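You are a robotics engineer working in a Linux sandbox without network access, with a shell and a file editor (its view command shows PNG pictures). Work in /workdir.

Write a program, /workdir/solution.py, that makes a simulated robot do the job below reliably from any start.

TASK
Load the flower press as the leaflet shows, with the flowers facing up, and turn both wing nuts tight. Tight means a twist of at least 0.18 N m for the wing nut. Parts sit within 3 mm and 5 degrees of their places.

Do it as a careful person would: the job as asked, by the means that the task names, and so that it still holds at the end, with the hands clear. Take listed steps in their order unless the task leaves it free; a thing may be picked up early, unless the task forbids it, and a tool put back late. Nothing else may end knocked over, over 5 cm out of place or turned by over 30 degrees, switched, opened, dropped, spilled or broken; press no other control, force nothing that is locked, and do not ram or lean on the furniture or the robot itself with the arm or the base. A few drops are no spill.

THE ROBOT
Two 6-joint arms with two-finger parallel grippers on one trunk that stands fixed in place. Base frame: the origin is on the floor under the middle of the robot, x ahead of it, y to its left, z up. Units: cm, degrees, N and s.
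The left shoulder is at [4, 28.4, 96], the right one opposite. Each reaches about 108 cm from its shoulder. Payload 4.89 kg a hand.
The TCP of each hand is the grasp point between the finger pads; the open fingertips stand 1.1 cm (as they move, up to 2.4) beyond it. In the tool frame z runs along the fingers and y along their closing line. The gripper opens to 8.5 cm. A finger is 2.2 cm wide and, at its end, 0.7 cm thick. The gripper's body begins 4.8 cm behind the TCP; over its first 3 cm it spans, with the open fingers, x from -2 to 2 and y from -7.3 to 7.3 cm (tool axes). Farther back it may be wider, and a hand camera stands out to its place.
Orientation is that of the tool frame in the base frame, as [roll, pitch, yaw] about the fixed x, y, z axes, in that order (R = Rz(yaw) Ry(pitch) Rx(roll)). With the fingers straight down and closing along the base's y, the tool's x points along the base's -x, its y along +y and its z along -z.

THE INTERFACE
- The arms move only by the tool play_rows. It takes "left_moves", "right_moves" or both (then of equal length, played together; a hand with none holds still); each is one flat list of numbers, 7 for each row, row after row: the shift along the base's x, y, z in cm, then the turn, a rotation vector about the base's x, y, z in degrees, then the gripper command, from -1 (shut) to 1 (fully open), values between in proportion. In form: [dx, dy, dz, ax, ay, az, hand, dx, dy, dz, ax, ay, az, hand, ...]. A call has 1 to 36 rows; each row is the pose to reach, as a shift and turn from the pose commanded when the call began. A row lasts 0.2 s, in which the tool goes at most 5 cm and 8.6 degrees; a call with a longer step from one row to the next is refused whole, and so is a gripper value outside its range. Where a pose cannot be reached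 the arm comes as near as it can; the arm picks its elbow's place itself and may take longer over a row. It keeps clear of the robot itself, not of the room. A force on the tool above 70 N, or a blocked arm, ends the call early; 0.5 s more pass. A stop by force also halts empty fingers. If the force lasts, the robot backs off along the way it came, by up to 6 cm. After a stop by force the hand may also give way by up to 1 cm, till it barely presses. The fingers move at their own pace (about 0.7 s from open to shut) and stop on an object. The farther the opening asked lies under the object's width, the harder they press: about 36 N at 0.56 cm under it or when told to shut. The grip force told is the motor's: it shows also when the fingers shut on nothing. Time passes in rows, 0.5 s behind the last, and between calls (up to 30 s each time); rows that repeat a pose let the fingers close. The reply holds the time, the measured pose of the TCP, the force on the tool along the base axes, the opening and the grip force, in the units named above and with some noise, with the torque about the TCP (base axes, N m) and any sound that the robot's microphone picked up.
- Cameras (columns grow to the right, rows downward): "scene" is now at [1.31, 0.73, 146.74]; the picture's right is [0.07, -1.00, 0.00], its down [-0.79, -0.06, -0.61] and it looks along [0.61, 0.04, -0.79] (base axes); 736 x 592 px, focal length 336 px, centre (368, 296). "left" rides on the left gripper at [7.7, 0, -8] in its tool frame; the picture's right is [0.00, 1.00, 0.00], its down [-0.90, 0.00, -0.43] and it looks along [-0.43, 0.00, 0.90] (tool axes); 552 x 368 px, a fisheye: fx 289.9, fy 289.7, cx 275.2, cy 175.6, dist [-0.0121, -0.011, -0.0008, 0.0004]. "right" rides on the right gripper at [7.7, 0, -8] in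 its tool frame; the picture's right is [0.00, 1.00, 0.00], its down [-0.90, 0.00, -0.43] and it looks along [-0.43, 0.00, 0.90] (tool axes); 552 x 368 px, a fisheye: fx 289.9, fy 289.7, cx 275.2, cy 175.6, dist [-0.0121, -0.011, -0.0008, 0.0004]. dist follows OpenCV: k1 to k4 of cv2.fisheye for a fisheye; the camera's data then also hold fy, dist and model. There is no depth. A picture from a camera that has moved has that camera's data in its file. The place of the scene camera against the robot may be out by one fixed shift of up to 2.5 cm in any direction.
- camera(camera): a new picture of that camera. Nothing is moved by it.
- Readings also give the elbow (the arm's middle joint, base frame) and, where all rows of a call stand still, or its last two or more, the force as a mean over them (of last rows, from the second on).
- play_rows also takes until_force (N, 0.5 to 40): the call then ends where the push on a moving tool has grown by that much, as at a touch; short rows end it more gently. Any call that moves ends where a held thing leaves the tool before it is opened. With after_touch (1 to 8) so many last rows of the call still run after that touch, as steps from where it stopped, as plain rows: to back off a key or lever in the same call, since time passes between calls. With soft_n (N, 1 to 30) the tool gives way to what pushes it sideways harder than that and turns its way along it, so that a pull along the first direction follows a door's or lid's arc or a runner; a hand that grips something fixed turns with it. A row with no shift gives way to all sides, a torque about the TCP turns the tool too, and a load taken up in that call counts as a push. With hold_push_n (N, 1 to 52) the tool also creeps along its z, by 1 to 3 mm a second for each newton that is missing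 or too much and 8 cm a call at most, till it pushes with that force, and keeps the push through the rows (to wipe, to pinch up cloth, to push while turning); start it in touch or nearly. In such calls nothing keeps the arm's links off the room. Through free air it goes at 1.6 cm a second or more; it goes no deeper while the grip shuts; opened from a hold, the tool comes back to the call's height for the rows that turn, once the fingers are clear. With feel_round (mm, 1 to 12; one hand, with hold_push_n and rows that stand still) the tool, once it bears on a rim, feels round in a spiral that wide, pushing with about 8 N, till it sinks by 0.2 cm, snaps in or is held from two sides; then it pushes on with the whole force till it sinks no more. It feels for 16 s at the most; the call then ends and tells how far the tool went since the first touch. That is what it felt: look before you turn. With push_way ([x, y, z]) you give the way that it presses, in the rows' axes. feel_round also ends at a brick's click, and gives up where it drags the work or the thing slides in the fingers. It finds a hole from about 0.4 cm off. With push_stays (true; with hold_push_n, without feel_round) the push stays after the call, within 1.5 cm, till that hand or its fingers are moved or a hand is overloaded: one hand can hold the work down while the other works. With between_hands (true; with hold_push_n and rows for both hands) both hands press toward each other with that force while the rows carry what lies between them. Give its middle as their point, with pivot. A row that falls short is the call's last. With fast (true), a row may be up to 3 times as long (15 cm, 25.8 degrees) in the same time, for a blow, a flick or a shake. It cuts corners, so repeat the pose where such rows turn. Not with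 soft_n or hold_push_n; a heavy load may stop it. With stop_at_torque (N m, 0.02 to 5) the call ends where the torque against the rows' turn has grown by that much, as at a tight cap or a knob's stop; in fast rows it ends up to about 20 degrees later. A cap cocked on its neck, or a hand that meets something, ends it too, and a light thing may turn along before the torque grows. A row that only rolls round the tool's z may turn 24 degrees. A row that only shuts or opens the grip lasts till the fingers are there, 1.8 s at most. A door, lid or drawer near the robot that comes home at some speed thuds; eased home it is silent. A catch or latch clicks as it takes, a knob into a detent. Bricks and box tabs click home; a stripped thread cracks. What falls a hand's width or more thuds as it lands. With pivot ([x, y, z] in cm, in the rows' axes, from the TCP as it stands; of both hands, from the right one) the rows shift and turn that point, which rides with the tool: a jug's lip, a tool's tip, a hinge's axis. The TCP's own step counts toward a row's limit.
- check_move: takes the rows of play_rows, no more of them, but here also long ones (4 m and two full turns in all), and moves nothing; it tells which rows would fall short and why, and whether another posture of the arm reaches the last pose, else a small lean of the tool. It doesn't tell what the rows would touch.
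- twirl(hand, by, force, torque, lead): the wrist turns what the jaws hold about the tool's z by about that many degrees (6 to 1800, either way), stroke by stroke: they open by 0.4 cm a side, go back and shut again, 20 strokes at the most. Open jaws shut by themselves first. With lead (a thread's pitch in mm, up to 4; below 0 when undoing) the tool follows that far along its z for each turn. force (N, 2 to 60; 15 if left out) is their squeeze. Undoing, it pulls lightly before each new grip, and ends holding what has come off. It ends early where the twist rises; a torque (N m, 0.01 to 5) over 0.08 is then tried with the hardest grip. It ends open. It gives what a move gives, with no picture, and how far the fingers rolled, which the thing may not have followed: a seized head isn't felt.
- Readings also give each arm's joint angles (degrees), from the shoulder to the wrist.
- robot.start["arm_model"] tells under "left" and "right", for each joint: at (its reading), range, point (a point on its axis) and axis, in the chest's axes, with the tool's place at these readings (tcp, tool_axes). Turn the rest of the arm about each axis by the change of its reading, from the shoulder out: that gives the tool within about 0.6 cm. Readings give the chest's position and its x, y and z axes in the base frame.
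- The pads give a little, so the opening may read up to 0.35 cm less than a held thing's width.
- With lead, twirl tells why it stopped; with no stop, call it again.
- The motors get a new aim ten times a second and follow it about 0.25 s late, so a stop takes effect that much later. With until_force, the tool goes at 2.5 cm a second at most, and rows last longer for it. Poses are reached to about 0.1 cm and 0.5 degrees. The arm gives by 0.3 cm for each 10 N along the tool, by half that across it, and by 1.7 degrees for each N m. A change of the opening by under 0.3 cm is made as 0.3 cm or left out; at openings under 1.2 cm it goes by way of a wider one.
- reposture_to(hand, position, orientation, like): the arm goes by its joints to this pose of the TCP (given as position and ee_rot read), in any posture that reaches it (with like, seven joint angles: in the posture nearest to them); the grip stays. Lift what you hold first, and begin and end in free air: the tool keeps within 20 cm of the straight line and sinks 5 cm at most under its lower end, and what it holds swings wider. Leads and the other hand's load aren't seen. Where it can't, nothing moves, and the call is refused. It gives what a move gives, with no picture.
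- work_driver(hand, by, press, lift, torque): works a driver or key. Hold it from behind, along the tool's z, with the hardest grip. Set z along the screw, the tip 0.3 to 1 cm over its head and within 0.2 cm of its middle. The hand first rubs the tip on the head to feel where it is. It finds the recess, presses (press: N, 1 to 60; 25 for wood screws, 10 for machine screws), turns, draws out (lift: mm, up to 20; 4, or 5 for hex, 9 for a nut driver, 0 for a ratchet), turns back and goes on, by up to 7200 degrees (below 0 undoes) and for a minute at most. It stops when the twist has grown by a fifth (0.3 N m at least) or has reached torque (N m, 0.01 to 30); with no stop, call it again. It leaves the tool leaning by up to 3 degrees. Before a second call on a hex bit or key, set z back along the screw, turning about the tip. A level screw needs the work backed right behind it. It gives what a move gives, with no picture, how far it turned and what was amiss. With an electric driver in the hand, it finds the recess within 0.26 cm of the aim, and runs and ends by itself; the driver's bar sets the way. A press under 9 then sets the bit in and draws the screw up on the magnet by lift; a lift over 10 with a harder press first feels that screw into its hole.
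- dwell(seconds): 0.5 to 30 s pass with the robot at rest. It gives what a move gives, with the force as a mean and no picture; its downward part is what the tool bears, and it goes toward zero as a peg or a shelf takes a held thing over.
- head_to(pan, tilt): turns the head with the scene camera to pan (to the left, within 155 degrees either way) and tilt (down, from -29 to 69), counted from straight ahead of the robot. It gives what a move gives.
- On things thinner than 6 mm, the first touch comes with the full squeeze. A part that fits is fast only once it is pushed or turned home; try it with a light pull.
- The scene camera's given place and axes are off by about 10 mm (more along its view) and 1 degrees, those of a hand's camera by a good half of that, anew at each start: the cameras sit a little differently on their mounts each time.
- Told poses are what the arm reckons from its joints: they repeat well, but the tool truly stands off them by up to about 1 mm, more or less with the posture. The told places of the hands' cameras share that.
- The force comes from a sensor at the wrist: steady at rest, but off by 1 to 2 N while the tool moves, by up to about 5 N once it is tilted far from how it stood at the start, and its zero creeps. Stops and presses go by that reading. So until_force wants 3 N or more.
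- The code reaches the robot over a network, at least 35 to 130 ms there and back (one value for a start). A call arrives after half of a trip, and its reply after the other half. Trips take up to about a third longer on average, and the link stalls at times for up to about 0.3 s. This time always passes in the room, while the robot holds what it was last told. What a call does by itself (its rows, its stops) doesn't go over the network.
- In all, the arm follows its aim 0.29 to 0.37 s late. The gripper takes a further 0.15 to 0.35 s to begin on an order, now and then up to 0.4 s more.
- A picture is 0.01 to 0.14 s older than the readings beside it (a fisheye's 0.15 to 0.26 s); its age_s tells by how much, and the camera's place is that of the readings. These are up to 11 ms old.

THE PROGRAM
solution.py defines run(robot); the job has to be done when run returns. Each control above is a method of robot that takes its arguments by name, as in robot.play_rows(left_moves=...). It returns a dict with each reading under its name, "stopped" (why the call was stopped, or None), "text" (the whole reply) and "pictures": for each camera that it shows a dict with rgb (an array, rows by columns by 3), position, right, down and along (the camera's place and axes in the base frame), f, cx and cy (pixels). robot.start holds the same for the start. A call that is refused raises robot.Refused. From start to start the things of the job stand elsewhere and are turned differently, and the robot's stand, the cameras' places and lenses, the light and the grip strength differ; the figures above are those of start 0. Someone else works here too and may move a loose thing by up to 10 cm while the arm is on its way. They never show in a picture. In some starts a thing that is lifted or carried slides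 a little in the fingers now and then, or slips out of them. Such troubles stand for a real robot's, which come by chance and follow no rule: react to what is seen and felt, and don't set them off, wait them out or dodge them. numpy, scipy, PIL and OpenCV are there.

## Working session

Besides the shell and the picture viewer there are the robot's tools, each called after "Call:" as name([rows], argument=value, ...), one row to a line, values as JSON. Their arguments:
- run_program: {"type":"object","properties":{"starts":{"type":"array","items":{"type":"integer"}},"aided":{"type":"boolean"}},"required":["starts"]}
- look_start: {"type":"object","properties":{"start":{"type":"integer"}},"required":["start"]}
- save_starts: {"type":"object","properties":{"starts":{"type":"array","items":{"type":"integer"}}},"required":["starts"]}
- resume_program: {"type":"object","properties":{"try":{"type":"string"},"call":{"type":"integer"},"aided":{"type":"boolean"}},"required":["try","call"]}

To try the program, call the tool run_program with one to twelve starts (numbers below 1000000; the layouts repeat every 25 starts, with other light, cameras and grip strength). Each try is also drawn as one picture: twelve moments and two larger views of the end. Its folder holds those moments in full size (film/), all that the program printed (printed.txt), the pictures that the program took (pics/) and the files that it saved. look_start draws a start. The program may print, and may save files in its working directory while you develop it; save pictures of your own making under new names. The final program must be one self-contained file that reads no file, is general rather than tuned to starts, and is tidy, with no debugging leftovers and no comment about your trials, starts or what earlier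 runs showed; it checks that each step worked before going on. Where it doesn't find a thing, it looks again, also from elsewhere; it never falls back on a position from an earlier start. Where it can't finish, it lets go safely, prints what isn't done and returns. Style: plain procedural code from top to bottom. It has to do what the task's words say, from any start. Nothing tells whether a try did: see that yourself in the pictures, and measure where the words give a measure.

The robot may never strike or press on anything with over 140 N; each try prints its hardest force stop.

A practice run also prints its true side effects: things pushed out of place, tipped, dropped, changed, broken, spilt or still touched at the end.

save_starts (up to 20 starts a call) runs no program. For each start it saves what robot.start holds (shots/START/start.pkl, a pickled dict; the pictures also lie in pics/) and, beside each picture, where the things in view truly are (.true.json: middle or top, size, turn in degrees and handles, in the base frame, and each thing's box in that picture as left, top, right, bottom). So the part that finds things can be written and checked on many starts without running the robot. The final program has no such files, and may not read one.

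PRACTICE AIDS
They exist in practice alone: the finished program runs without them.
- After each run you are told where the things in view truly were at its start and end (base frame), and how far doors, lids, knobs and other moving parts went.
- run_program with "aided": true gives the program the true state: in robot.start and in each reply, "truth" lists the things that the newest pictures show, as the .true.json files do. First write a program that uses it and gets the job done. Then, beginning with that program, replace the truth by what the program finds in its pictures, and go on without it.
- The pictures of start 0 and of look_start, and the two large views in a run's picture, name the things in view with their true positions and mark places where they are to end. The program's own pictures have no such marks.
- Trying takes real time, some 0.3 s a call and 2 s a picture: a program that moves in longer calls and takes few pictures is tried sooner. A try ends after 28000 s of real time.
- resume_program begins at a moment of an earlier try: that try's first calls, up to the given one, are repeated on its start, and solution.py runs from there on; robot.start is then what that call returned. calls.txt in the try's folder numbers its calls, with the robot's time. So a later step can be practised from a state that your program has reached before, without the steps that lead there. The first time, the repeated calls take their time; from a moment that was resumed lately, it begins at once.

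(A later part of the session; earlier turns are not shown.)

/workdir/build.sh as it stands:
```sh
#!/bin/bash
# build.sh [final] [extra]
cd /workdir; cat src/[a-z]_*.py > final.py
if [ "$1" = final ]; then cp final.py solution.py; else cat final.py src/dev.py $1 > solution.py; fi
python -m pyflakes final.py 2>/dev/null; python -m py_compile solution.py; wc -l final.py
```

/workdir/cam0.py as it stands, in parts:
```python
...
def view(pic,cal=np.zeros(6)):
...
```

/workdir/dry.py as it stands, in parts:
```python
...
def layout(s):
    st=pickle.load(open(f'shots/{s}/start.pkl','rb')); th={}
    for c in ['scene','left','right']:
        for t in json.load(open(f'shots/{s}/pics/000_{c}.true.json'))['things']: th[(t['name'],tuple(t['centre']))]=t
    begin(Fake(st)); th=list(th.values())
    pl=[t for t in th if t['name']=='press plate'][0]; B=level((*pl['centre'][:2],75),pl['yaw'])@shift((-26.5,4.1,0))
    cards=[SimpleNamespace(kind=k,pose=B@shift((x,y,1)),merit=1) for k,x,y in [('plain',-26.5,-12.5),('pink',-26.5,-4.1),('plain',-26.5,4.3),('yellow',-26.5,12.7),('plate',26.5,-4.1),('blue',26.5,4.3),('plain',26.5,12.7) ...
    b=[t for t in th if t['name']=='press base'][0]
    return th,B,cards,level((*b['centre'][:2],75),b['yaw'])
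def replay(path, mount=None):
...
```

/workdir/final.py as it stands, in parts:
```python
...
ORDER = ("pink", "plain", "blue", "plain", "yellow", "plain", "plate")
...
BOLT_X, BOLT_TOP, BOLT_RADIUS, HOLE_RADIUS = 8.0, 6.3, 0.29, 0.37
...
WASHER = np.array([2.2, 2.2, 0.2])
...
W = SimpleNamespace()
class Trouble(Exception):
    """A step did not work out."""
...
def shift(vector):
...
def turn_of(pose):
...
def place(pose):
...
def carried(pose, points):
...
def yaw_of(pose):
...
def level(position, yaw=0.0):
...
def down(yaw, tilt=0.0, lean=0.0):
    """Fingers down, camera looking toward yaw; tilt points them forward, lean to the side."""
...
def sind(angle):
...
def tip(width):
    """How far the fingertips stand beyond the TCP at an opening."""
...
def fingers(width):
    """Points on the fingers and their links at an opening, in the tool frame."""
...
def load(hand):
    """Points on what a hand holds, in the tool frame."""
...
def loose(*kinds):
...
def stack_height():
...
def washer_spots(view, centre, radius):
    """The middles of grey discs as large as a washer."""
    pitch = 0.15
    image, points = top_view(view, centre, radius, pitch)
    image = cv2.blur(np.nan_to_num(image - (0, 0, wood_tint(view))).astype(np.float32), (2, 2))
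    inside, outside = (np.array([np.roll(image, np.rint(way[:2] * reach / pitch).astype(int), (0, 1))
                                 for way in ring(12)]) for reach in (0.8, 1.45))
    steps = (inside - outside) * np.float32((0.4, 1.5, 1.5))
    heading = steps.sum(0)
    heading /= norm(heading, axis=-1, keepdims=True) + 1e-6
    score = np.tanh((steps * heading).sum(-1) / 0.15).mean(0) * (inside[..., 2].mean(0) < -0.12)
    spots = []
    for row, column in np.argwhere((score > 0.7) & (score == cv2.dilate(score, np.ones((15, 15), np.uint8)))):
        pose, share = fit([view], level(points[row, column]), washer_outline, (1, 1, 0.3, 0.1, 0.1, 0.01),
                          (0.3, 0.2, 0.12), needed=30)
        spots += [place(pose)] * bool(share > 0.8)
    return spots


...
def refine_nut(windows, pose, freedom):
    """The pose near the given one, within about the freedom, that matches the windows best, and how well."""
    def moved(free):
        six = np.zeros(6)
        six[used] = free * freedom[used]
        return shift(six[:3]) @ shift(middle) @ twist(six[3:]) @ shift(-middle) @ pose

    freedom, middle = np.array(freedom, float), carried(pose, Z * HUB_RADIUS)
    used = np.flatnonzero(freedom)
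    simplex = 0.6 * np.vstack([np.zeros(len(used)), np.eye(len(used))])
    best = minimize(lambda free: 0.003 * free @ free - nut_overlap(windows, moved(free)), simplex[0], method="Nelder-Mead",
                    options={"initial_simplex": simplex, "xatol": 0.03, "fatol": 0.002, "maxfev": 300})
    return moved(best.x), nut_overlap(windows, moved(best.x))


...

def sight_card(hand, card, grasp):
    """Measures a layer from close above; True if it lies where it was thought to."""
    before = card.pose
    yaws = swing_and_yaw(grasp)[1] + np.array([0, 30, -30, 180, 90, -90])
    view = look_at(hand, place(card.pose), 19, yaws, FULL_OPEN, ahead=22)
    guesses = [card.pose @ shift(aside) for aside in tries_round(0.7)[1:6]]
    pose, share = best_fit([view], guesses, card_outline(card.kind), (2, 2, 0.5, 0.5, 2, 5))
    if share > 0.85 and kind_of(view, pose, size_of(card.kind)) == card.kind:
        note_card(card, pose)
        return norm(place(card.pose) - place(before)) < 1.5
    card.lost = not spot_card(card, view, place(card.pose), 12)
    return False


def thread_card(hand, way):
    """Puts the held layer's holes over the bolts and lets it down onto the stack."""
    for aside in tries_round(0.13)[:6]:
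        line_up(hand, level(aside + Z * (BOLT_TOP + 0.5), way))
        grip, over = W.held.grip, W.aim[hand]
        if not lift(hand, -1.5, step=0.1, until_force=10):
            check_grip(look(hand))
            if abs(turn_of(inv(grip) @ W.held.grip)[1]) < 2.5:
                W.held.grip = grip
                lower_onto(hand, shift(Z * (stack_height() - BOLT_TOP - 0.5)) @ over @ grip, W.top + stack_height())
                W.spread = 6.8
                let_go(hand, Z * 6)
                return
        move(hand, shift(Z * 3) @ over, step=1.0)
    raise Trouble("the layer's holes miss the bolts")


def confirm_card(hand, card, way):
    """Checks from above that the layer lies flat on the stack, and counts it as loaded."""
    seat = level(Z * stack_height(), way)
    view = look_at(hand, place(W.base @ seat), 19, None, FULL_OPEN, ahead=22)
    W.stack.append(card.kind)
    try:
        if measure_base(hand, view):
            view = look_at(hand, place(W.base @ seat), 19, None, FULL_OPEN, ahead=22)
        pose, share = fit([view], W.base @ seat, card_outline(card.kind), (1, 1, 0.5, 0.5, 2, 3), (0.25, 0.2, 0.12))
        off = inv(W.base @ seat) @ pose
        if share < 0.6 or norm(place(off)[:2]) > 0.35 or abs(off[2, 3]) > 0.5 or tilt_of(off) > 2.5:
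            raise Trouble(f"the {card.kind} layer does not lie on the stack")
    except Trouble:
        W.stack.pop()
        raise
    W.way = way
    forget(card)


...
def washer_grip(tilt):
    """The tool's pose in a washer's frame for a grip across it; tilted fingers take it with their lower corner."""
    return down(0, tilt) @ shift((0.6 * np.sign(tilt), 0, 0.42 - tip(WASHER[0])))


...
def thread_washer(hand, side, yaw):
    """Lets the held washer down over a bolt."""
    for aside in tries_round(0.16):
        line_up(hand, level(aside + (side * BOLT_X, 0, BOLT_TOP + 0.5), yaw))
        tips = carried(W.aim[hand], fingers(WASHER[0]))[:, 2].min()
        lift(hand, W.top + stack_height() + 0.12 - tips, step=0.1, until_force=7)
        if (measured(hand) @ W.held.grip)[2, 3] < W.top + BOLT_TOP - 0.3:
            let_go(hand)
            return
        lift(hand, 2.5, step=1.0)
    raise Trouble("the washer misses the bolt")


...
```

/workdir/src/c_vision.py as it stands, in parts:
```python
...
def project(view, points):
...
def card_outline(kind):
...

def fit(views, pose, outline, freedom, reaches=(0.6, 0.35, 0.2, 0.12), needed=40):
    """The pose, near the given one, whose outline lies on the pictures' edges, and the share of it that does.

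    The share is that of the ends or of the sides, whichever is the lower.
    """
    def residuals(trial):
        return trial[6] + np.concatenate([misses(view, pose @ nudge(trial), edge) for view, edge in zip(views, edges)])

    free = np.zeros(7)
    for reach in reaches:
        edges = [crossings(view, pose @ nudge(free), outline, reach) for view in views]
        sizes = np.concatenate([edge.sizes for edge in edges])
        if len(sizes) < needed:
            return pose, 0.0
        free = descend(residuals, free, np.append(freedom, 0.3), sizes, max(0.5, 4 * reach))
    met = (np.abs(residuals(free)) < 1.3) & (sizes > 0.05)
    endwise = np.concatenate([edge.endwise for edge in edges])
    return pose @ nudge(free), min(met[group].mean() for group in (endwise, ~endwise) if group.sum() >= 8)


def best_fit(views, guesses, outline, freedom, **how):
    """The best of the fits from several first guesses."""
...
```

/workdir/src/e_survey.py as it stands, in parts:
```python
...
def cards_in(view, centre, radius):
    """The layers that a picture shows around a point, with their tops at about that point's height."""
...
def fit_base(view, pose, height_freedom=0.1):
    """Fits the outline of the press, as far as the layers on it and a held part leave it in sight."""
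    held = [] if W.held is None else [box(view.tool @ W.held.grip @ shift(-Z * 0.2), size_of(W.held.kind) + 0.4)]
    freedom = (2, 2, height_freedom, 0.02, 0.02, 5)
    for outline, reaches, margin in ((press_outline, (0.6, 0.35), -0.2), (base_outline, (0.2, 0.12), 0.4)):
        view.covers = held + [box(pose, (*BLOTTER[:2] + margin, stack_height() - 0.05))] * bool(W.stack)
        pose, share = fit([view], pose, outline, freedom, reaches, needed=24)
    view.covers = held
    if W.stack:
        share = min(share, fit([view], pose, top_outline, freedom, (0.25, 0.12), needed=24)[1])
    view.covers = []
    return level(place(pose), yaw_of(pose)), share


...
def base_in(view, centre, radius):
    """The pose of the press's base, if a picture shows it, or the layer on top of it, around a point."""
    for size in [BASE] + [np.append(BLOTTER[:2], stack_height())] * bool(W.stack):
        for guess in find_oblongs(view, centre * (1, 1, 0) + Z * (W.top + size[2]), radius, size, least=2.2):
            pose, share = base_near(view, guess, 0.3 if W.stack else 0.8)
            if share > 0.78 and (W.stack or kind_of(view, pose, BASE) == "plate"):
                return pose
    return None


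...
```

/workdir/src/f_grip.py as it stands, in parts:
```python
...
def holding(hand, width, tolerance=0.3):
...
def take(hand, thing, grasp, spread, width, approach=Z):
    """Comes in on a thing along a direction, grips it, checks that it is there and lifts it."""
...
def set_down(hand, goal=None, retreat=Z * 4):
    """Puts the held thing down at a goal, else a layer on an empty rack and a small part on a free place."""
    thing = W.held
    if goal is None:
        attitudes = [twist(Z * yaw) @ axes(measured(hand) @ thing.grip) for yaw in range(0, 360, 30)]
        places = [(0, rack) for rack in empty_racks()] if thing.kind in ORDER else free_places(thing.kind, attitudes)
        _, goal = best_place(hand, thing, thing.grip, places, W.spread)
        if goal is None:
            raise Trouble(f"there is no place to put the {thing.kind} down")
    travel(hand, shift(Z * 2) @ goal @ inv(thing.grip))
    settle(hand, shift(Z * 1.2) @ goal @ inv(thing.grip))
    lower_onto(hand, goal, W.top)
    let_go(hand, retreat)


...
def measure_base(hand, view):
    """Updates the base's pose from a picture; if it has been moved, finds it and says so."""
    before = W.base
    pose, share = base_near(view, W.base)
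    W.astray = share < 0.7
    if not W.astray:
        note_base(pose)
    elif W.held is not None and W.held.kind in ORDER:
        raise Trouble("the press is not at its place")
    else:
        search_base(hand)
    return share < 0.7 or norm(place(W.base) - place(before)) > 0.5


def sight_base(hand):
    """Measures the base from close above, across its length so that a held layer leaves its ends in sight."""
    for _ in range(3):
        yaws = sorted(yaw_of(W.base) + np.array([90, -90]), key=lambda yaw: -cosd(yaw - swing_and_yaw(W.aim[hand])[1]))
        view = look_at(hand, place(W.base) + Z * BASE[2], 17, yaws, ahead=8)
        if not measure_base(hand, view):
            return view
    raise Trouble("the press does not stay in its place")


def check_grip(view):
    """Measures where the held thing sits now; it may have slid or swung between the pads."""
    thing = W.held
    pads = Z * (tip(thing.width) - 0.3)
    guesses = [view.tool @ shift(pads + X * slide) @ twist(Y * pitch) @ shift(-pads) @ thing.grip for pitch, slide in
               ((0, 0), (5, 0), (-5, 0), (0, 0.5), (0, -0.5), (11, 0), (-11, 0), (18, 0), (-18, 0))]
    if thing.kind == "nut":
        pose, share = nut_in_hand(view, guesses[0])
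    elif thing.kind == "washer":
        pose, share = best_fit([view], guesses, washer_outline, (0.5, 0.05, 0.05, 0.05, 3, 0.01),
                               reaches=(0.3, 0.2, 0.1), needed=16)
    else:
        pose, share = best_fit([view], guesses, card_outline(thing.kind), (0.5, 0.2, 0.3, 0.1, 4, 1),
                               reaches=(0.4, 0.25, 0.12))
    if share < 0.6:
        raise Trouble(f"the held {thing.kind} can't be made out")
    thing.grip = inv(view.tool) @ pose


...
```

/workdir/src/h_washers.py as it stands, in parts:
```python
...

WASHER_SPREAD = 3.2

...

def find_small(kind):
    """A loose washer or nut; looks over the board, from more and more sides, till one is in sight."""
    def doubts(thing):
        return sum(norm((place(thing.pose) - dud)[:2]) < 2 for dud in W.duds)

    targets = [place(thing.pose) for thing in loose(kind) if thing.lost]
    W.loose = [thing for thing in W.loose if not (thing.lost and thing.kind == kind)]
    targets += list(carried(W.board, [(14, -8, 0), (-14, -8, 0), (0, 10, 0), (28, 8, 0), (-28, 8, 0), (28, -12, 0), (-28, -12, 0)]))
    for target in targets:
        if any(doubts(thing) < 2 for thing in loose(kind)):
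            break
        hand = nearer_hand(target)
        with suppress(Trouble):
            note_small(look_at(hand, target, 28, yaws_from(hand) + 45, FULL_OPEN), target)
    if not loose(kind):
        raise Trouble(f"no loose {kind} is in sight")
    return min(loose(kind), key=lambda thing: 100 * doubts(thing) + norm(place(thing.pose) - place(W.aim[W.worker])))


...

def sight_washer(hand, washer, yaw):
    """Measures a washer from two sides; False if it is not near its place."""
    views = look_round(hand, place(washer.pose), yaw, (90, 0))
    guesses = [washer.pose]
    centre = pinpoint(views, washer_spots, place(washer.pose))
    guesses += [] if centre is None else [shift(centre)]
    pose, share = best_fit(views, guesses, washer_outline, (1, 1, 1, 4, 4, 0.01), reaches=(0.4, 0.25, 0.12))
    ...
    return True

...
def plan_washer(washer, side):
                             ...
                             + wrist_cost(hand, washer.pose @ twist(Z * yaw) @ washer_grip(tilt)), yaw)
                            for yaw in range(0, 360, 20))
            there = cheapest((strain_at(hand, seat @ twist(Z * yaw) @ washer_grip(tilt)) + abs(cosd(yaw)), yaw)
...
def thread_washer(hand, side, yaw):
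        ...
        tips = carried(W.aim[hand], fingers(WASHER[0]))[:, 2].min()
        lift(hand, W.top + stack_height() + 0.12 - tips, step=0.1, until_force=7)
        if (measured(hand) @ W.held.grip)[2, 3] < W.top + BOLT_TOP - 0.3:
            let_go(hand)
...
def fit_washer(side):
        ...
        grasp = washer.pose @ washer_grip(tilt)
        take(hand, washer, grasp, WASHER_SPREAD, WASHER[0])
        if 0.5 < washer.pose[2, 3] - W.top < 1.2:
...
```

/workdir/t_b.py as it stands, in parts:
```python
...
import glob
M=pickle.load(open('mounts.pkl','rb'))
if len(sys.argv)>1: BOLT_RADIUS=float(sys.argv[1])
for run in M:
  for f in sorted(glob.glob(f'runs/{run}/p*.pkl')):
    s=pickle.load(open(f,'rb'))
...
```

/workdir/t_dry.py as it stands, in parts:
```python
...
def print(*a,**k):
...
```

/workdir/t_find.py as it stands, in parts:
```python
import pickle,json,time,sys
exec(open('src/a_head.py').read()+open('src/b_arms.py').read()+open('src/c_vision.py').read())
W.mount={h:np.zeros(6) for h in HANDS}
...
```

```bash
cd /workdir; python - <<'E'
s=open('src/f_grip.py').read()
s=s.replace('''    W.astray = share < 0.7
''','''    moved = norm(place(pose) - place(before))
    W.astray = share < (0.5 if moved < 0.25 else 0.7)
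    moved = W.astray or moved > 0.5
''').replace("    return share < 0.7 or norm(place(W.base) - place(before)) > 0.5\n","    return moved\n").replace("    before = W.base\n    pose, share = base_near","    pose, share = base_near").replace("moved = norm(place(pose) - place(before))\n    W.astray = share < (0.5 if moved < 0.25 else 0.7)\n    moved = W.astray or moved > 0.5","off = norm((place(pose) - place(W.base))[:2])\n    W.astray = share < (0.5 if off < 0.25 else 0.7)\n    moved = W.astray or off > 0.5")
s=s.replace('''        pose, share = best_fit([view], guesses, washer_outline, (0.5, 0.05, 0.05, 0.05, 3, 0.01),
                               reaches=(0.3, 0.2, 0.1), needed=16)
''','''        pose, share = best_fit([view], guesses[:1] + guesses[3:5], washer_outline, (0.5, 0.05, 0.02, 0.05, 0.3, 0.01),
                               reaches=(0.3, 0.2, 0.1), needed=16)
''')
open('src/f_grip.py','w').write(s)
s=open('src/e_survey.py').read()
s=s.replace("if share > 0.78 and (W.stack","if share > 0.72 and (W.stack")
open('src/e_survey.py','w').write(s)
s=open('src/h_washers.py').read()
s=s.replace("for yaw in range(0, 360, 20))","for yaw in yaw_of(W.board) + np.arange(22.5, 360, 45))")
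s=s.replace("stack_height() + 0.12 - tips, step=0.1, until_force=7)","stack_height() + 0.06 - tips, step=0.1, until_force=6)")
s=s.replace("W.top + BOLT_TOP - 0.3:","W.top + BOLT_TOP - 0.22:")
s=s.replace("take(hand, washer, grasp, WASHER_SPREAD, WASHER[0])","take(hand, washer, grasp, WASHER_SPREAD, WASHER_FLATS)")
s=s.replace("WASHER_SPREAD = 3.2","WASHER_SPREAD, WASHER_FLATS = 3.2, 2.05")
open('src/h_washers.py','w').write(s)
E
./build.sh; cat > t_s.py <<'E'
exec(open('dry.py').read())
import glob
M=pickle.load(open('mounts.pkl','rb'))
_fit=fit; Q=[]
def fit(*a,**k):
    r=_fit(*a,**k); Q.append(round(float(r[1]),2)); return r
for run in M:
  for f in sorted(glob.glob(f'runs/{run}/p*.pkl')):
    s=pickle.load(open(f,'rb')); c=s['ctx'][-1]; Q.clear()
    v=replay(f,M[run][s['hand']] if c!='survey' else None); o=''
    if c=='survey':
        o=[x.kind for x in cards_in(v,place(v.pose)*(1,1,0)+Z*76.4,45)]
    elif c=='sight_card':
        T=min((t for t in v.truth if 'blotter' in t['name'] or 'press plate' in t['name']),key=lambda t:norm(project(v,t['centre'])-v.centre))
        card=min(loose(*ORDER),key=lambda x:norm(place(x.pose)-T['centre']))
        fit([v],card.pose,card_outline(card.kind),(2,2,.5,.5,2,5)); o=card.kind
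    elif c=='confirm_card':
        k=ORDER[len(W.stack)]; fit([v],W.base@level(Z*stack_height()),card_outline(k),(1,1,.5,.5,2,3),(.25,.2,.12)); o=k
    elif c in('sight_base','thread_card') and W.held is not None and W.held.kind!='nut':
        g=W.held.grip
        try: check_grip(v)
        except Trouble: o='FAIL'
        o=f"{o} {W.held.kind} {(place(W.held.grip)-place(g)).round(2)} {turn_of(W.held.grip@inv(g)).round(1)}"
    elif c in('sight_washer','find_small'):
        T=[t for t in v.truth if 'washer' in t['name']]
        o=[np.round(x,1).tolist() for x in washer_spots(v,place(v.pose)*(1,1,0)+Z*75.7,24)],[t['centre'] for t in T]
    else: continue
    print(run[4:],f[-8:-4],c,o,Q)
E
python t_s.py | cut -c1-200 | grep -v "sight_base  plain.*\[0\.9\|sight_base  plain.*\[1\.0"
```

```text
1776 final.py
start1 p001 survey ['plain', 'yellow', 'pink', 'plain'] [0.98, 0.98, 1.0, 1.0, 0.28, 0.21, 0.36, 0.26, 0.13, 0.32, 0.24, 0.43, 0.37, 0.16, 0.02, 0.12, 0.33, 0.3, 0.37]
start1 p002 survey ['blue', 'plain', 'yellow', 'pink', 'plain', 'plate', 'plain'] [1.0, 0.95, 0.24, 0.36, 0.44, 0.99, 0.95, 0.25, 0.22, 0.2, 0.95, 0.89, 0.83, 0.62, 0.7, 0.72, 0.67, 0.58, 0.5, 0.47, 0
start1 p019 sight_card pink [0.99]
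start1 p020 sight_base  pink [-0.11 -0.02 -0.06] [-0.   0.1 -0.1] [0.96]
start1 p021 sight_base  pink [-0.11 -0.04 -0.03] [-0.  -0.2  0.1] [0.93]
start1 p022 sight_base  pink [-0.09 -0.03  0.02] [-0.  0.  0.] [0.93]
start1 p023 sight_base  pink [-0.11 -0.04 -0.03] [-0.  -0.1 -0. ] [0.93]
start1 p024 thread_card  pink [-0.08 -0.06 -0.05] [-0.  -0.3  0.1] [0.94]
start1 p025 confirm_card pink [0.95]
start1 p026 sight_card plain [1.0]
start1 p029 thread_card  plain [ 0.09  0.02 -0.08] [-0.  -0.2  0.1] [0.93]
start1 p030 confirm_card plain [0.99]
start1 p031 sight_card blue [0.99]
start1 p032 sight_base  blue [-0.03 -0.04  0.02] [ 0.1 -0.   0.3] [0.95]
start1 p033 thread_card  blue [-0.04 -0.08  0.04] [0.  0.1 0.2] [0.93]
start1 p034 confirm_card blue [0.96]
start1 p035 sight_card plain [0.98]
start1 p038 thread_card  plain [ 0.08  0.03 -0.01] [-0.   5.2  0.2] [0.91]
start1 p040 thread_card  plain [ 0.45  0.03 -0.11] [ 0.  -0.4  0.1] [0.68, 0.45, 0.68, 0.71, 0.12, 0.12, 0.64, 0.01, 0.66]
start1 p041 confirm_card plain [0.93]
start1 p042 sight_card yellow [0.99]
start1 p043 sight_base  yellow [-0.09 -0.02 -0.  ] [-0.   0.3  0.1] [1.0]
start1 p044 sight_base  yellow [-0.12 -0.05 -0.01] [-0.  -0.2  0.1] [1.0]
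start1 p045 thread_card  yellow [ 0.05  0.05 -0.06] [ 0.  -0.4  0. ] [0.96]
start1 p046 confirm_card yellow [0.93]
start1 p047 sight_card plain [0.93]
start1 p048 sight_card plain [1.0]
start1 p050 thread_card  plain [ 0.07  0.03 -0.05] [-0.   2.7  0.1] [0.95]
start1 p056 sight_card plain [0.99]
start1 p057 sight_base  plain [-0.15 -0.01 -0.05] [-0.   0.1  0. ] [0.87, 0.87, 0.87, 0.06, 0.87, 0.14, 0.87, 0.11, 0.74]
start1 p065 sight_card plain [0.99]
start1 p072 sight_card plain [0.99]
start1 p073 sight_base  plain [-0.1  -0.01 -0.06] [-0.   0.3 -0.1] [0.87, 0.87, 0.87, 0.02, 0.04, 0.17, 0.87, 0.11, 0.79]
start1 p074 sight_base  plain [-0.13 -0.02 -0.  ] [-0.   0.   0.1] [0.87, 0.87, 0.87, 0.02, 0.0, 0.11, 0.87, 0.15, 0.87]
start1 p075 sight_base  plain [-0.1  -0.06  0.  ] [-0.   0.1  0.1] [0.89, 0.89, 0.89, 0.02, 0.04, 0.13, 0.89, 0.15, 0.77]
start1 p081 sight_card plain [0.97]
start1 p082 sight_base  plain [-0.15 -0.02 -0.09] [-0.  -0.1  0.1] [0.89, 0.89, 0.89, 0.09, 0.89, 0.15, 0.87, 0.09, 0.85]
start1 p088 sight_card plain [0.99]
start1 p089 sight_base  plain [-0.12 -0.04 -0.09] [-0.   0.1  0.3] [0.89, 0.89, 0.89, 0.06, 0.0, 0.15, 0.89, 0.15, 0.77]
start1 p095 sight_card plain [0.98]
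start1 p096 sight_base  plain [-0.09 -0.03 -0.06] [-0. -0. -0.] [0.87, 0.89, 0.87, 0.09, 0.02, 0.1, 0.87, 0.13, 0.89]
start1 p097 sight_base  plain [-0.09  0.02  0.02] [-0.  -0.2  0. ] [0.89, 0.89, 0.89, 0.04, 0.0, 0.15, 0.89, 0.11, 0.87]
start1 p103 sight_card plain [0.98]
start1 p104 sight_base  plain [-0.13 -0.01 -0.07] [-0.   0.   0.1] [0.87, 0.87, 0.87, 0.0, 0.0, 0.18, 0.87, 0.15, 0.74]
start1 p110 sight_card plain [0.99]
start1 p111 sight_base  plain [-0.11 -0.03 -0.06] [ 0.  -0.2 -0.1] [0.89, 0.89, 0.89, 0.02, 0.04, 0.15, 0.89, 0.1, 0.91]
start1 p112 sight_base  plain [-0.11 -0.01 -0.03] [-0. -0. -0.] [0.87, 0.87, 0.87, 0.08, 0.02, 0.11, 0.87, 0.08, 0.87]
start1 p113 sight_base  plain [-0.1   0.01 -0.04] [ 0.  -0.4  0. ] [0.88, 0.88, 0.88, 0.04, 0.02, 0.17, 0.88, 0.09, 0.9]
start1 p114 sight_base  plain [-0.11 -0.01 -0.02] [ 0.  -0.2 -0. ] [0.88, 0.88, 0.88, 0.04, 0.04, 0.1, 0.9, 0.1, 0.9]
start1 p115 thread_card  plain [-0.09 -0.03 -0.03] [-0.  -0.2  0. ] [0.94]
start1 p116 confirm_card plain [0.96]
start1 p117 sight_card plate [0.99]
start1 p118 sight_base  plate [-0.01 -0.03  0.05] [-0.  -0.4  0.3] [0.91]
start1 p119 thread_card  plate [-0.   -0.12  0.09] [0.  0.4 0.3] [0.82, 0.89, 0.84, 0.38, 0.62, 0.54, 0.76, 0.46, 0.56]
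start1 p120 confirm_card plate [0.86]
start1 p121 find_small ([[50.7, -28.0, 75.7], [75.9, -16.7, 75.7]], [[76.0, -16.6, 75.9], [81.7, -22.3, 75.9]]) [0.83, 0.77, 1.0, 0.68, 0.32, 0.69, 0.73]
start1 p122 sight_washer ([[81.7, -22.3, 75.6], [76.0, -16.6, 75.6], [51.8, -6.6, 75.8]], [[76.0, -16.6, 75.9], [81.7, -22.3, 75.9]]) [0.0, 1.0, 0.59, 1.0, 0.64, 0.27, 0.82]
start1 p123 sight_washer ([[81.8, -22.5, 75.6], [76.1, -16.7, 75.6]], [[76.0, -16.6, 75.9], [81.7, -22.3, 75.9]]) [0.0, 0.0, 0.55, 0.62, 0.68, 0.0, 0.54, 0.59, 0.53, 0.59, 0.62, 1.0, 1.0]
start1 p124 sight_base  washer [ 0.04 -0.02  0.  ] [ 0.   0.1 -0. ] [0.96]
start1 p125 sight_base  washer [ 0.13 -0.06 -0.01] [ 0. -0. -0.] [1.0]
start1 p126 sight_washer ([], [[63.6, 9.8, 80.4]]) [0.57, 0.0, 0.73, 0.0, 0.32]
start1 p127 sight_washer ([], [[63.6, 9.8, 80.4]]) [0.27]
start1 p128 find_small ([], [[63.6, 9.8, 80.4], [81.7, -22.3, 75.9]]) [0.77, 0.77, 0.68, 0.73]
start1 p129 find_small ([], [[63.6, 9.8, 80.4]]) [0.68, 0.46]
start1 p130 find_small ([[61.1, 8.8, 76.0]], [[63.6, 9.8, 80.4], [81.7, -22.3, 75.9]]) [0.0, 0.91, 0.47]
start1 p131 find_small ([[81.4, -22.4, 75.6]], [[63.6, 9.8, 80.4], [81.7, -22.3, 75.9]]) [0.45, 0.5, 0.77, 0.72, 1.0, 0.5, 0.77, 0.5, 0.0]
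start1 p132 sight_washer ([[81.6, -22.2, 75.6]], [[63.6, 9.8, 80.4], [81.7, -22.3, 75.9]]) [0.0, 0.55, 1.0]
start1 p133 sight_washer ([[81.7, -22.4, 75.5]], [[63.6, 9.8, 80.4], [81.7, -22.3, 75.9]]) [0.58, 0.0, 0.73, 0.73, 0.62, 0.77, 0.5, 0.0, 0.58, 0.8, 0.59, 0.55, 0.69, 1.0]
start1 p134 sight_base  washer [ 0.06 -0.01  0.02] [0. 0. 0.] [1.0]
start1 p135 sight_base  washer [-0.02 -0.04  0.  ] [-0.  0. -0.] [0.72, 0.62, 0.6]
start1 p136 find_small ([[55.6, 3.7, 75.5], [35.4, 11.7, 75.7]], [[63.6, 9.8, 80.4], [55.7, 3.7, 75.1]]) [0.58, 0.69, 1.0, 0.64, 0.64, 0.38, 0.82]
start1 p137 sight_washer ([[55.8, 3.9, 74.9]], [[63.6, 9.8, 80.4], [55.7, 3.7, 75.1]]) [0.0, 0.32, 0.54, 1.0, 0.52, 0.55, 0.0]
start1 p138 sight_washer ([[55.7, 3.8, 75.1]], [[63.6, 9.8, 80.4], [55.7, 3.7, 75.1]]) [0.65, 0.65, 0.58, 0.38, 0.0, 0.31, 0.77, 1.0, 0.64, 0.0]
start1 p139 sight_washer ([[55.7, 3.9, 74.9]], [[63.6, 9.8, 80.4], [55.7, 3.7, 75.1]]) [0.45, 1.0, 0.46, 0.33]
start1 p140 sight_washer ([[55.9, 3.8, 74.8]], [[63.6, 9.8, 80.4], [55.7, 3.7, 75.1]]) [0.0, 0.0, 0.0, 0.0, 0.36, 0.62, 0.53, 0.59, 0.64, 0.55, 0.55, 0.55, 1.0, 0.62, 0.65, 0.45, 0.27, 0.55]
start1 p141 sight_washer ([[55.8, 3.8, 74.8]], [[63.6, 9.8, 80.4], [55.7, 3.6, 75.1]]) [0.69, 1.0, 0.46, 0.35, 0.55]
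start1 p142 sight_washer ([[55.7, 3.6, 75.0]], [[63.6, 9.8, 80.4], [55.7, 3.6, 75.1]]) [0.71, 0.5, 0.0, 0.55, 0.24, 0.54, 0.32, 1.0, 0.5]
start1 p143 sight_washer ([[55.9, 3.7, 74.8]], [[63.6, 9.8, 80.4], [55.7, 3.6, 75.1]]) [0.5, 0.5, 1.0, 0.62, 0.58, 0.5, 0.0]
start1 p144 sight_washer ([[55.7, 3.6, 75.0]], [[63.6, 9.8, 80.4], [55.7, 3.6, 75.1]]) [0.64, 0.64, 0.41, 0.64, 0.0, 0.0, 0.95, 0.5, 0.5, 0.0]
start1 p145 sight_washer ([[55.8, 3.8, 74.8]], [[63.6, 9.8, 80.4], [55.7, 3.6, 75.1]]) [0.0, 0.41, 0.35, 0.54, 1.0, 0.41, 0.42, 0.0]
start1 p146 sight_washer ([[55.7, 3.6, 74.9]], [[63.6, 9.8, 80.4], [55.7, 3.6, 75.1]]) [0.57, 0.58, 0.69, 0.32, 0.0, 0.27, 0.62, 1.0, 0.68, 0.67, 0.0]
start1 p147 sight_washer ([[55.6, 3.6, 74.9]], [[63.6, 9.8, 80.4], [55.7, 3.6, 75.1]]) [0.56, 0.0, 0.45, 0.67, 0.72, 0.68, 1.0]
start1 p148 sight_washer ([[55.7, 3.7, 74.9]], [[63.6, 9.8, 80.4], [55.7, 3.6, 75.1]]) [0.0, 0.47, 0.38, 0.38, 0.52, 0.5, 0.0, 1.0, 0.62, 0.4, 0.0, 0.38, 0.25]
start1 p149 sight_washer ([[55.6, 3.7, 75.0]], [[63.6, 9.8, 80.4], [55.7, 3.6, 75.1]]) [0.0, 0.43, 0.69, 0.62, 0.47, 0.0, 0.82, 0.46, 0.0]
start1 p150 sight_washer ([[55.6, 3.6, 74.9]], [[63.6, 9.8, 80.4], [55.7, 3.6, 75.1]]) [0.32, 0.55, 1.0]
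start1 p151 sight_washer ([[55.6, 3.6, 74.9]], [[63.6, 9.8, 80.4], [55.7, 3.6, 75.1]]) [0.64, 0.0, 0.62, 0.55, 0.32, 0.35, 0.95, 0.42, 0.0]
start1 p152 sight_washer ([[55.6, 3.7, 74.9]], [[63.6, 9.8, 80.4], [55.7, 3.6, 75.1]]) [0.68, 0.5, 0.32, 0.0, 0.42, 0.41, 1.0, 0.0]
start1 p153 sight_washer ([[55.6, 3.6, 75.0]], [[63.6, 9.8, 80.4], [55.7, 3.6, 75.1]]) [0.55, 0.59, 0.29, 0.64, 0.42, 0.77, 1.0, 0.5, 0.27, 0.38, 0.0]
start1 p154 sight_washer ([[55.5, 3.7, 74.9]], [[63.6, 9.8, 80.4], [55.7, 3.6, 75.1]]) [0.41, 0.0, 0.0, 0.55, 0.59, 0.0, 1.0, 0.18]
start1 p155 sight_washer ([[55.6, 3.6, 75.0]], [[63.6, 9.8, 80.4], [55.7, 3.6, 75.1]]) [0.65, 0.5, 0.0, 0.55, 0.0, 0.95, 0.0, 0.27, 0.41, 0.65, 0.0]
start1 p156 sight_washer ([[55.5, 3.7, 74.8]], [[63.6, 9.8, 80.4], [55.7, 3.6, 75.1]]) [0.55, 0.0, 0.68, 0.57, 0.59, 0.0, 1.0, 0.0]
start1 p157 sight_washer ([[55.5, 3.6, 74.8]], [[63.6, 9.8, 80.4], [55.6, 3.6, 75.1]]) [0.0, 0.5, 0.0, 0.35, 0.54, 1.0, 0.43]
start1 p158 sight_washer ([[55.6, 3.7, 74.9]], [[63.6, 9.8, 80.4], [55.6, 3.6, 75.1]]) [0.42, 1.0, 0.5, 0.32]
start1 p159 sight_washer ([[55.6, 3.6, 75.0]], [[63.6, 9.8, 80.4], [55.6, 3.6, 75.1]]) [0.36, 0.0, 0.53, 0.67, 0.54, 0.36, 0.54, 0.59, 1.0, 0.0]
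start1 p160 sight_washer ([[55.6, 3.6, 74.9]], [[63.6, 9.8, 80.4], [55.6, 3.6, 75.1]]) [0.0, 0.55, 0.64, 0.0, 0.59, 0.0, 1.0, 0.0, 0.0]
start1 p161 sight_washer ([[55.5, 3.7, 74.9]], [[63.6, 9.8, 80.4], [55.6, 3.6, 75.1]]) [0.0, 0.73, 0.36, 0.45, 0.0, 1.0, 0.38]
start1 p162 sight_washer ([[55.6, 3.7, 75.0]], [[63.6, 9.8, 80.4], [55.6, 3.6, 75.1]]) [0.5, 0.41, 0.58, 1.0, 0.0, 0.55]
start18 p001 survey ['plain', 'pink', 'yellow', 'plain'] [0.99, 1.0, 0.98, 1.0, 0.42, 0.42, 0.43, 0.41, 0.48, 0.45, 0.16, 0.09, 0.22]
start18 p002 survey ['blue', 'plain', 'yellow', 'pink', 'plain', 'plain'] [1.0, 0.98, 0.22, 0.24, 0.32, 0.98, 0.96, 0.0, 0.0, 0.37, 0.96, 0.71, 0.5, 0.7, 0.37, 0.36, 0.36, 0.93, 0.26, 0.3, 0.25, 0.43,
start18 p019 sight_card pink [1.0]
start18 p020 sight_base  pink [-0.03 -0.02  0.01] [-0.   0.2  0.3] [0.98]
start18 p021 thread_card  pink [-0.06 -0.01 -0.01] [-0.  -0.3  0. ] [1.0]
start18 p022 confirm_card pink [0.97]
start18 p023 sight_card plain [1.0]
start18 p024 sight_base  plain [-0.01 -0.01  0.03] [0.  0.2 0. ] [0.88, 0.6, 0.79, 0.52, 0.18, 0.25, 0.62, 0.13, 0.11]
start18 p025 thread_card  plain [-0.06 -0.02 -0.02] [-0.  -0.2  0.1] [0.95]
start18 p026 confirm_card plain [0.92]
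start18 p027 sight_card blue [1.0]
start18 p028 sight_base  blue [ 0.09 -0.02  0.04] [-0.  -0.1  0.2] [0.96]
start18 p029 thread_card  blue [-0.05 -0.02 -0.02] [-0.  -0.   0.1] [0.89, 0.42, 0.91]
start18 p030 confirm_card blue [0.9]
start18 p031 sight_card plain [0.86]
start18 p033 sight_card plain [0.88]
start18 p035 sight_card plain [0.86]
start18 p037 sight_card plain [0.88]
start18 p039 sight_card plain [0.89]
start18 p042 thread_card  plain [-0.04  0.   -0.01] [-0.  -0.2  0. ] [0.97]
start18 p043 confirm_card plain [0.91]
start18 p044 sight_card yellow [1.0]
start18 p045 sight_base  yellow [ 0.   -0.02  0.03] [0.  0.2 0.1] [0.98]
start18 p046 thread_card  yellow [-0.05 -0.03 -0.03] [-0.  -0.1  0.1] [0.89, 0.41, 0.88, 0.58, 0.32, 0.44, 0.86, 0.27, 0.24]
start18 p047 confirm_card yellow [0.92]
start18 p048 sight_card plain [0.99]
start18 p049 sight_base  plain [-0.   -0.02  0.02] [-0.   0.3  0.1] [0.89, 0.49, 0.9]
start18 p051 thread_card  plain [-0.05  0.02 -0.03] [-0.  -0.2  0. ] [0.91]
start18 p052 confirm_card plain [0.95]
start18 p053 sight_card plate [0.97]
start18 p054 sight_base  plate [ 0.02 -0.02 -0.03] [-0.  -0.2  0.1] [0.94]
start18 p055 thread_card  plate [-0.09  0.02 -0.14] [0.  0.4 0.2] [0.3, 0.87, 0.73, 0.4, 0.11, 0.46, 0.62, 0.4, 0.11]
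start18 p056 confirm_card plate [0.88]
start18 p057 find_small ([[31.9, -68.6, 75.7], [32.0, -60.6, 75.6]], [[32.0, -60.5, 75.9], [32.0, -68.5, 75.9]]) [0.32, 1.0, 0.73, 0.62, 0.69, 0.68, 0.77, 0.69, 1.0, 0.62, 0.38, 0.58, 0.68, 0.5, 0.64,
start18 p058 sight_washer ([[32.1, -68.6, 75.6], [32.1, -60.5, 75.6]], [[32.0, -60.5, 75.9], [32.0, -68.5, 75.9]]) [0.0, 0.95, 1.0, 0.36, 0.19, 0.45, 0.0]
start18 p059 sight_washer ([[32.1, -60.6, 75.7]], [[32.0, -60.5, 75.9], [32.0, -68.5, 75.9]]) [0.69, 0.42, 0.0, 0.0, 0.65, 0.0, 0.45, 0.55, 1.0, 0.0, 0.0]
start18 p060 sight_base  washer [-0.09 -0.05 -0.02] [-0.  0. -0.] [0.67, 0.33, 0.67]
start18 p061 sight_washer ([], [[48.9, -45.9, 80.5], [32.0, -68.5, 75.9]]) [0.18, 0.5]
start18 p062 sight_washer ([], [[48.9, -45.9, 80.5], [32.0, -68.5, 75.9]]) [0.0, 0.58, 0.59, 0.62, 0.42]
start18 p063 sight_washer ([[32.1, -68.6, 75.6]], [[48.9, -45.9, 80.5], [32.0, -68.5, 75.9]]) [0.0, 1.0, 0.68, 0.46, 0.55]
start18 p064 sight_washer ([[32.0, -68.6, 75.7]], [[48.9, -45.9, 80.5], [32.0, -68.5, 75.9]]) [0.0, 0.69, 0.65, 0.0, 0.58, 0.0, 1.0, 0.54, 0.5, 0.31, 0.36, 0.0]
start18 p065 sight_base  washer [-0.07  0.    0.  ] [-0.   0.1  0. ] [0.95]
start18 p066 sight_washer ([], [[48.9, -45.9, 80.5], [48.9, -29.9, 80.5]]) [0.59, 0.46, 0.68, 0.38]
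start18 p067 sight_washer ([], [[48.9, -45.9, 80.5], [48.9, -29.9, 80.5]]) [0.12, 0.58, 0.27]
```

```bash
cd /workdir; python - <<'E'
s=open('src/c_vision.py').read()
s=s.replace("reaches=(0.6, 0.35, 0.2, 0.12), needed=40):","reaches=(0.6, 0.35, 0.2, 0.12), needed=40, apart=False):")
s=s.replace("    The share is that of the ends or of the sides, whichever is the lower.","    With apart, the share is that of the ends or of the sides, whichever is the lower.")
s=s.replace('''    met = (np.abs(residuals(free)) < 1.3) & (sizes > 0.05)
    endwise = np.concatenate([edge.endwise for edge in edges])
''','''    met = (np.abs(residuals(free)) < 1.0 + 0.3 * apart) & (sizes > 0.05)
    endwise = np.concatenate([edge.endwise for edge in edges]) & apart
''')
open('src/c_vision.py','w').write(s)
s=open('src/e_survey.py').read()
s=s.replace("freedom, reaches, needed=24)","freedom, reaches, needed=24, apart=True)").replace("(0.25, 0.12), needed=24)","(0.25, 0.12), needed=24, apart=True)")
open('src/e_survey.py','w').write(s)
s=open('src/f_grip.py').read()
s=s.replace('''    if share < 0.6:
        raise Trouble(f"the held {thing.kind} can't be made out")
    thing.grip = inv(view.tool) @ pose
''','''    if share > 0.6:
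        thing.grip = inv(view.tool) @ pose
    elif thing.kind in ORDER:
        raise Trouble(f"the held {thing.kind} layer can't be made out")
''')
s=s.replace('''    thing = W.held
    pads =''','''    thing = W.held
    if not holding(view.hand, thing.width):
        raise Trouble(f"the {thing.kind} has slipped out")
    pads =''')
open('src/f_grip.py','w').write(s)
E
./build.sh; python t_s.py | cut -c1-160 | grep  "survey\|washer \[\|find_small"; python t_dry.py 1 2 3 18
```

```text
1779 final.py
start1 p001 survey ['plain', 'yellow', 'pink', 'plain'] [0.98, 0.94, 1.0, 0.99, 0.4, 0.36, 0.44, 0.41, 0.36, 0.42, 0.44, 0.47, 0.48, 0.41, 0.37, 0.39, 0.33, 0.3
start1 p002 survey ['blue', 'plain', 'yellow', 'pink', 'plain', 'plate', 'plain'] [1.0, 0.93, 0.41, 0.39, 0.46, 0.96, 0.96, 0.48, 0.49, 0.47, 0.93, 0.86, 0.9, 0
start1 p121 find_small ([[75.9, -16.7, 75.7]], [[76.0, -16.6, 75.9], [81.7, -22.3, 75.9]]) [0.72, 0.62, 1.0, 0.67, 0.48, 0.65, 0.71]
start1 p124 sight_base  washer [ 0.04 -0.02  0.  ] [ 0.   0.1 -0. ] [0.96]
start1 p125 sight_base  washer [ 0.13 -0.06 -0.01] [ 0. -0. -0.] [1.0]
start1 p128 find_small ([], [[63.6, 9.8, 80.4], [81.7, -22.3, 75.9]]) [0.67, 0.58, 0.75, 0.6]
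start1 p129 find_small ([], [[63.6, 9.8, 80.4]]) [0.62, 0.5]
start1 p130 find_small ([[61.1, 8.8, 76.0]], [[63.6, 9.8, 80.4], [81.7, -22.3, 75.9]]) [0.0, 0.85, 0.43]
start1 p131 find_small ([[81.4, -22.4, 75.6]], [[63.6, 9.8, 80.4], [81.7, -22.3, 75.9]]) [0.4, 0.58, 0.73, 0.7, 1.0, 0.38, 0.75, 0.42, 0.0]
start1 p134 sight_base  washer [ 0.06 -0.01  0.02] [0. 0. 0.] [0.89, 0.78, 0.16]
start1 p135 sight_base  washer [-0.02 -0.04  0.  ] [-0.  0. -0.] [0.62, 0.52, 0.52]
start1 p136 find_small ([[55.6, 3.7, 75.5]], [[63.6, 9.8, 80.4], [55.7, 3.7, 75.1]]) [0.6, 0.6, 0.96, 0.62, 0.58, 0.4, 0.65]
start18 p001 survey ['plain', 'pink', 'yellow', 'plain'] [0.97, 0.99, 0.94, 0.99, 0.57, 0.57, 0.54, 0.53, 0.52, 0.52, 0.43, 0.42, 0.43]
start18 p002 survey ['blue', 'plain', 'yellow', 'pink', 'plain', 'plain', 'plate'] [0.99, 0.96, 0.38, 0.46, 0.45, 0.97, 0.96, 0.0, 0.0, 0.4, 0.96, 0.67, 0.51, 0
start18 p057 find_small ([[31.9, -68.6, 75.7], [9.5, -64.8, 75.6], [32.0, -60.6, 75.6]], [[32.0, -60.5, 75.9], [32.0, -68.5, 75.9]]) [0.44, 1.0, 0.81, 0.73, 0.6
start18 p060 sight_base  washer [-0.18 -0.02  0.08] [-0.  0. -0.] [0.62, 0.25, 0.67]
start18 p065 sight_base  washer [-0.07  0.    0.  ] [-0.   0.1  0. ] [0.95]
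1 call8 calr8 pin:l pla:l blu:r pla:l yel:l pla:lt16 pla:r was:l was:r nut:rt18W nut:lH /0.3 nut:lt20W nut:lH /0.3 rows 2759 calls 306 3s
2 call8 calr8 pin:l pla:l blu:r pla:l yel:l pla:lt20 pla:l pla:r was:lt14 (washer misses the bolt) ! FAIL Trouble('the washer misses the bolt') thread_washer < fit_washer < persist < persist < go rows 1795 calls 199 2s
3 call8 calr8 pin:r pla:r blu:r pla:r yel:r pla:rt16 pla:r was:r was:r nut:rt20W nut:rH /0.3 nut:rt20W nut:rH /0.3 rows 2480 calls 281 2s
18 call8 calr8 pin:r pla:r blu:r pla:r yel:r pla:r pla:r was:rt14 (washer misses the bolt) ! FAIL Trouble('the washer misses the bolt') thread_washer < fit_washer < persist < persist < go rows 1429 calls 176 1s
```

```bash
cd /workdir; python - <<'E'
s=open('src/h_washers.py').read()
s=s.replace("return down(0, tilt) @ shift((0.6 * np.sign(tilt), 0, 0.42 - tip(WASHER[0])))","return down(0, tilt) @ shift((-0.6 * np.sign(tilt), 0, min(0.42, 0.53 - 0.5 * abs(sind(tilt))) - tip(WASHER_FLATS)))")
s=s.replace("fingers(WASHER[0])","fingers(WASHER_FLATS)")
open('src/h_washers.py','w').write(s)
s=open('src/d_small.py').read()
s=s.replace("bool(share > 0.8)","bool(share > 0.86)")
open('src/d_small.py','w').write(s)
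E
./build.sh; python - <<'E'
exec(open('/workdir/final.py').read())
for t in (0,14,-14,26,-26): print(t, carried(washer_grip(t),fingers(2.05))[:,2].min().round(2))
E
python t_dry.py $(seq 0 24) | cut -c1-190
```

```text
1779 final.py
0 -0.42
14 -0.52
-14 -0.52
26 -0.5
-26 -0.5
0 call8 calr8 pin:l pla:l blu:r pla:l yel:l pla:lt16 pla:r was:r was:r nut:rH /0.3 nut:rH /0.3 rows 2288 calls 263 2s
1 call8 calr8 pin:l pla:l blu:r pla:l yel:l pla:lt16 pla:r was:l was:r nut:rt18W nut:lH /0.3 nut:lt20W nut:lH /0.3 rows 2759 calls 306 3s
2 call8 calr8 pin:l pla:l blu:r pla:l yel:l pla:lt20 pla:l pla:r was:rt14 was:r nut:rt20W nut:lH /1.6 nut:lt20W nut:lH /0.3 rows 2935 calls 323 3s
3 call8 calr8 pin:r pla:r blu:r pla:r yel:r pla:rt16 pla:r was:r was:r nut:rt20W nut:rH /0.3 nut:rt20W nut:rH /0.3 rows 2480 calls 281 2s
4 call8 calr8 pin:l pla:l blu:r pla:l yel:l pla:lt16 pla:r was:r was:r nut:rt20W nut:rH /0.3 nut:rt20W nut:rH /0.3 rows 2783 calls 294 3s
5 call8 calr8 pin:l pla:l blu:l pla:lt8 yel:l pla:l pla:l was:l was:l nut:lt20W nut:lH /0.3 nut:lt20W nut:lH /0.3 rows 2620 calls 300 3s
6 call8 calr8 pin:l pla:l blu:rt8 pla:l yel:l pla:lt20 pla:l pla:r was:l was:r nut:rW nut:rt20W nut:lH /0.3 nut:lt20W nut:lH /0.3 rows 3173 calls 342 5s
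7 call8 calr8 pin:l pla:l blu:r pla:l yel:l pla:lt16 pla:r was:l was:r nut:rt20W nut:rH /1.2 nut:rt20W nut:rH /0.3 rows 2707 calls 292 3s
8 call8 calr8 pin:l pla:l blu:r pla:l yel:l pla:lt20 pla:l pla:r was:r was:r nut:rt20W nut:rH /0.3 nut:rt20W nut:rH /0.3 rows 2625 calls 296 3s
9 call8 calr8 pin:r pla:r blu:r pla:r yel:r pla:r pla:r was:r was:r nut:rt20W nut:rH /0.3 nut:rt20W nut:rH /0.3 rows 2382 calls 286 3s
10 call8 calr8 pin:r pla:r blu:rt8 pla:r yel:r pla:rt21 pla:r pla:r was:r was:r nut:rt15W nut:rH /0.3 nut:rt12W nut:rt20W nut:rH /0.3 rows 2779 calls 312 6s
11 call8 calr6 pin:l pla:l blu:lt8 pla:l yel:l pla:lt16 pla:l was:l was:l (he nut is out of reach) ! nut:lt20W nut:lH /0.3 nut:lW nut:lt20W nut:lH /0.3 rows 2730 calls 317 4s
12 call8 calr8 pin:l pla:l blu:r pla:l yel:l pla:lt16 pla:r was:r was:r nut:rt20W nut:rH /0.3 nut:rt20W nut:rH /0.6 rows 2488 calls 284 3s
13 call8 calr8 pin:l pla:l blu:r pla:l yel:l pla:lt20 pla:l pla:r was:r was:r nut:rt20W nut:rH /0.3 nut:rt20W nut:rH /0.3 rows 2674 calls 296 3s
14 call8 calr8 pin:r pla:r blu:r pla:r yel:r pla:r pla:r was:r was:r nut:rt20W nut:rH /0.3 nut:rt20W nut:rH /0.3 rows 2474 calls 291 2s
15 call8 calr8 pin:l pla:l blu:r pla:l yel:l pla:lt16 pla:r was:r was:r nut:rt20W nut:rH /0.3 nut:rt20W nut:lH /0.3 rows 2791 calls 302 3s
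16 call8 calr8 pin:r pla:r blu:r pla:r yel:r pla:r pla:r was:r was:r nut:rW nut:rt20W nut:rH /0.3 nut:rt20W nut:rH /0.3 rows 2572 calls 305 7s
17 call8 calr8 pin:r pla:r blu:r pla:r yel:r pla:r pla:r was:rt14 was:r nut:rH /0.7 nut:rt20W nut:rH /0.3 rows 2332 calls 267 5s
18 call8 calr8 pin:r pla:r blu:r pla:r yel:r pla:r pla:r was:r was:r nut:rt20W nut:rH /0.3 nut:rt20W nut:rH /0.3 rows 2430 calls 287 8s
19 call8 calr8 pin:r pla:r blu:r pla:r yel:r pla:r pla:r was:r was:r nut:rt20W nut:rH /0.3 nut:rt20W nut:rH /0.4 rows 2600 calls 292 9s
20 call8 calr8 pin:l pla:l blu:r pla:l yel:l pla:lt16 pla:r was:r was:r nut:rt15W nut:rH /0.3 nut:rH /0.3 rows 2395 calls 269 2s
21 call8 calr8 pin:l pla:l blu:r pla:l yel:l pla:lt20 pla:l pla:r was:r was:r nut:rt15W nut:rH /0.3 nut:rt20W nut:rH /0.3 rows 2599 calls 300 3s
22 call8 calr8 pin:r pla:r blu:rt8 pla:r yel:r pla:rt27 pla:r pla:r was:r was:r nut:rt18W nut:rH /0.7 nut:rt20W nut:rH /0.3 rows 2966 calls 313 4s
23 call8 calr8 pin:r pla:r blu:r pla:r yel:r pla:r pla:r was:r was:r nut:rt20W nut:rH /0.3 nut:rt15W nut:rH /0.3 rows 2437 calls 291 2s
24 call8 calr8 pin:l pla:l blu:rt8 pla:l yel:l pla:lt20 pla:l pla:r was:r was:r nut:rt20W nut:rH /0.3 nut:rt20W nut:rH /0.3 rows 2676 calls 299 3s
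```

```bash
cd /workdir; echo "D.last = 10" > x_last.py; ./build.sh x_last.py
```

```text
1779 final.py
```

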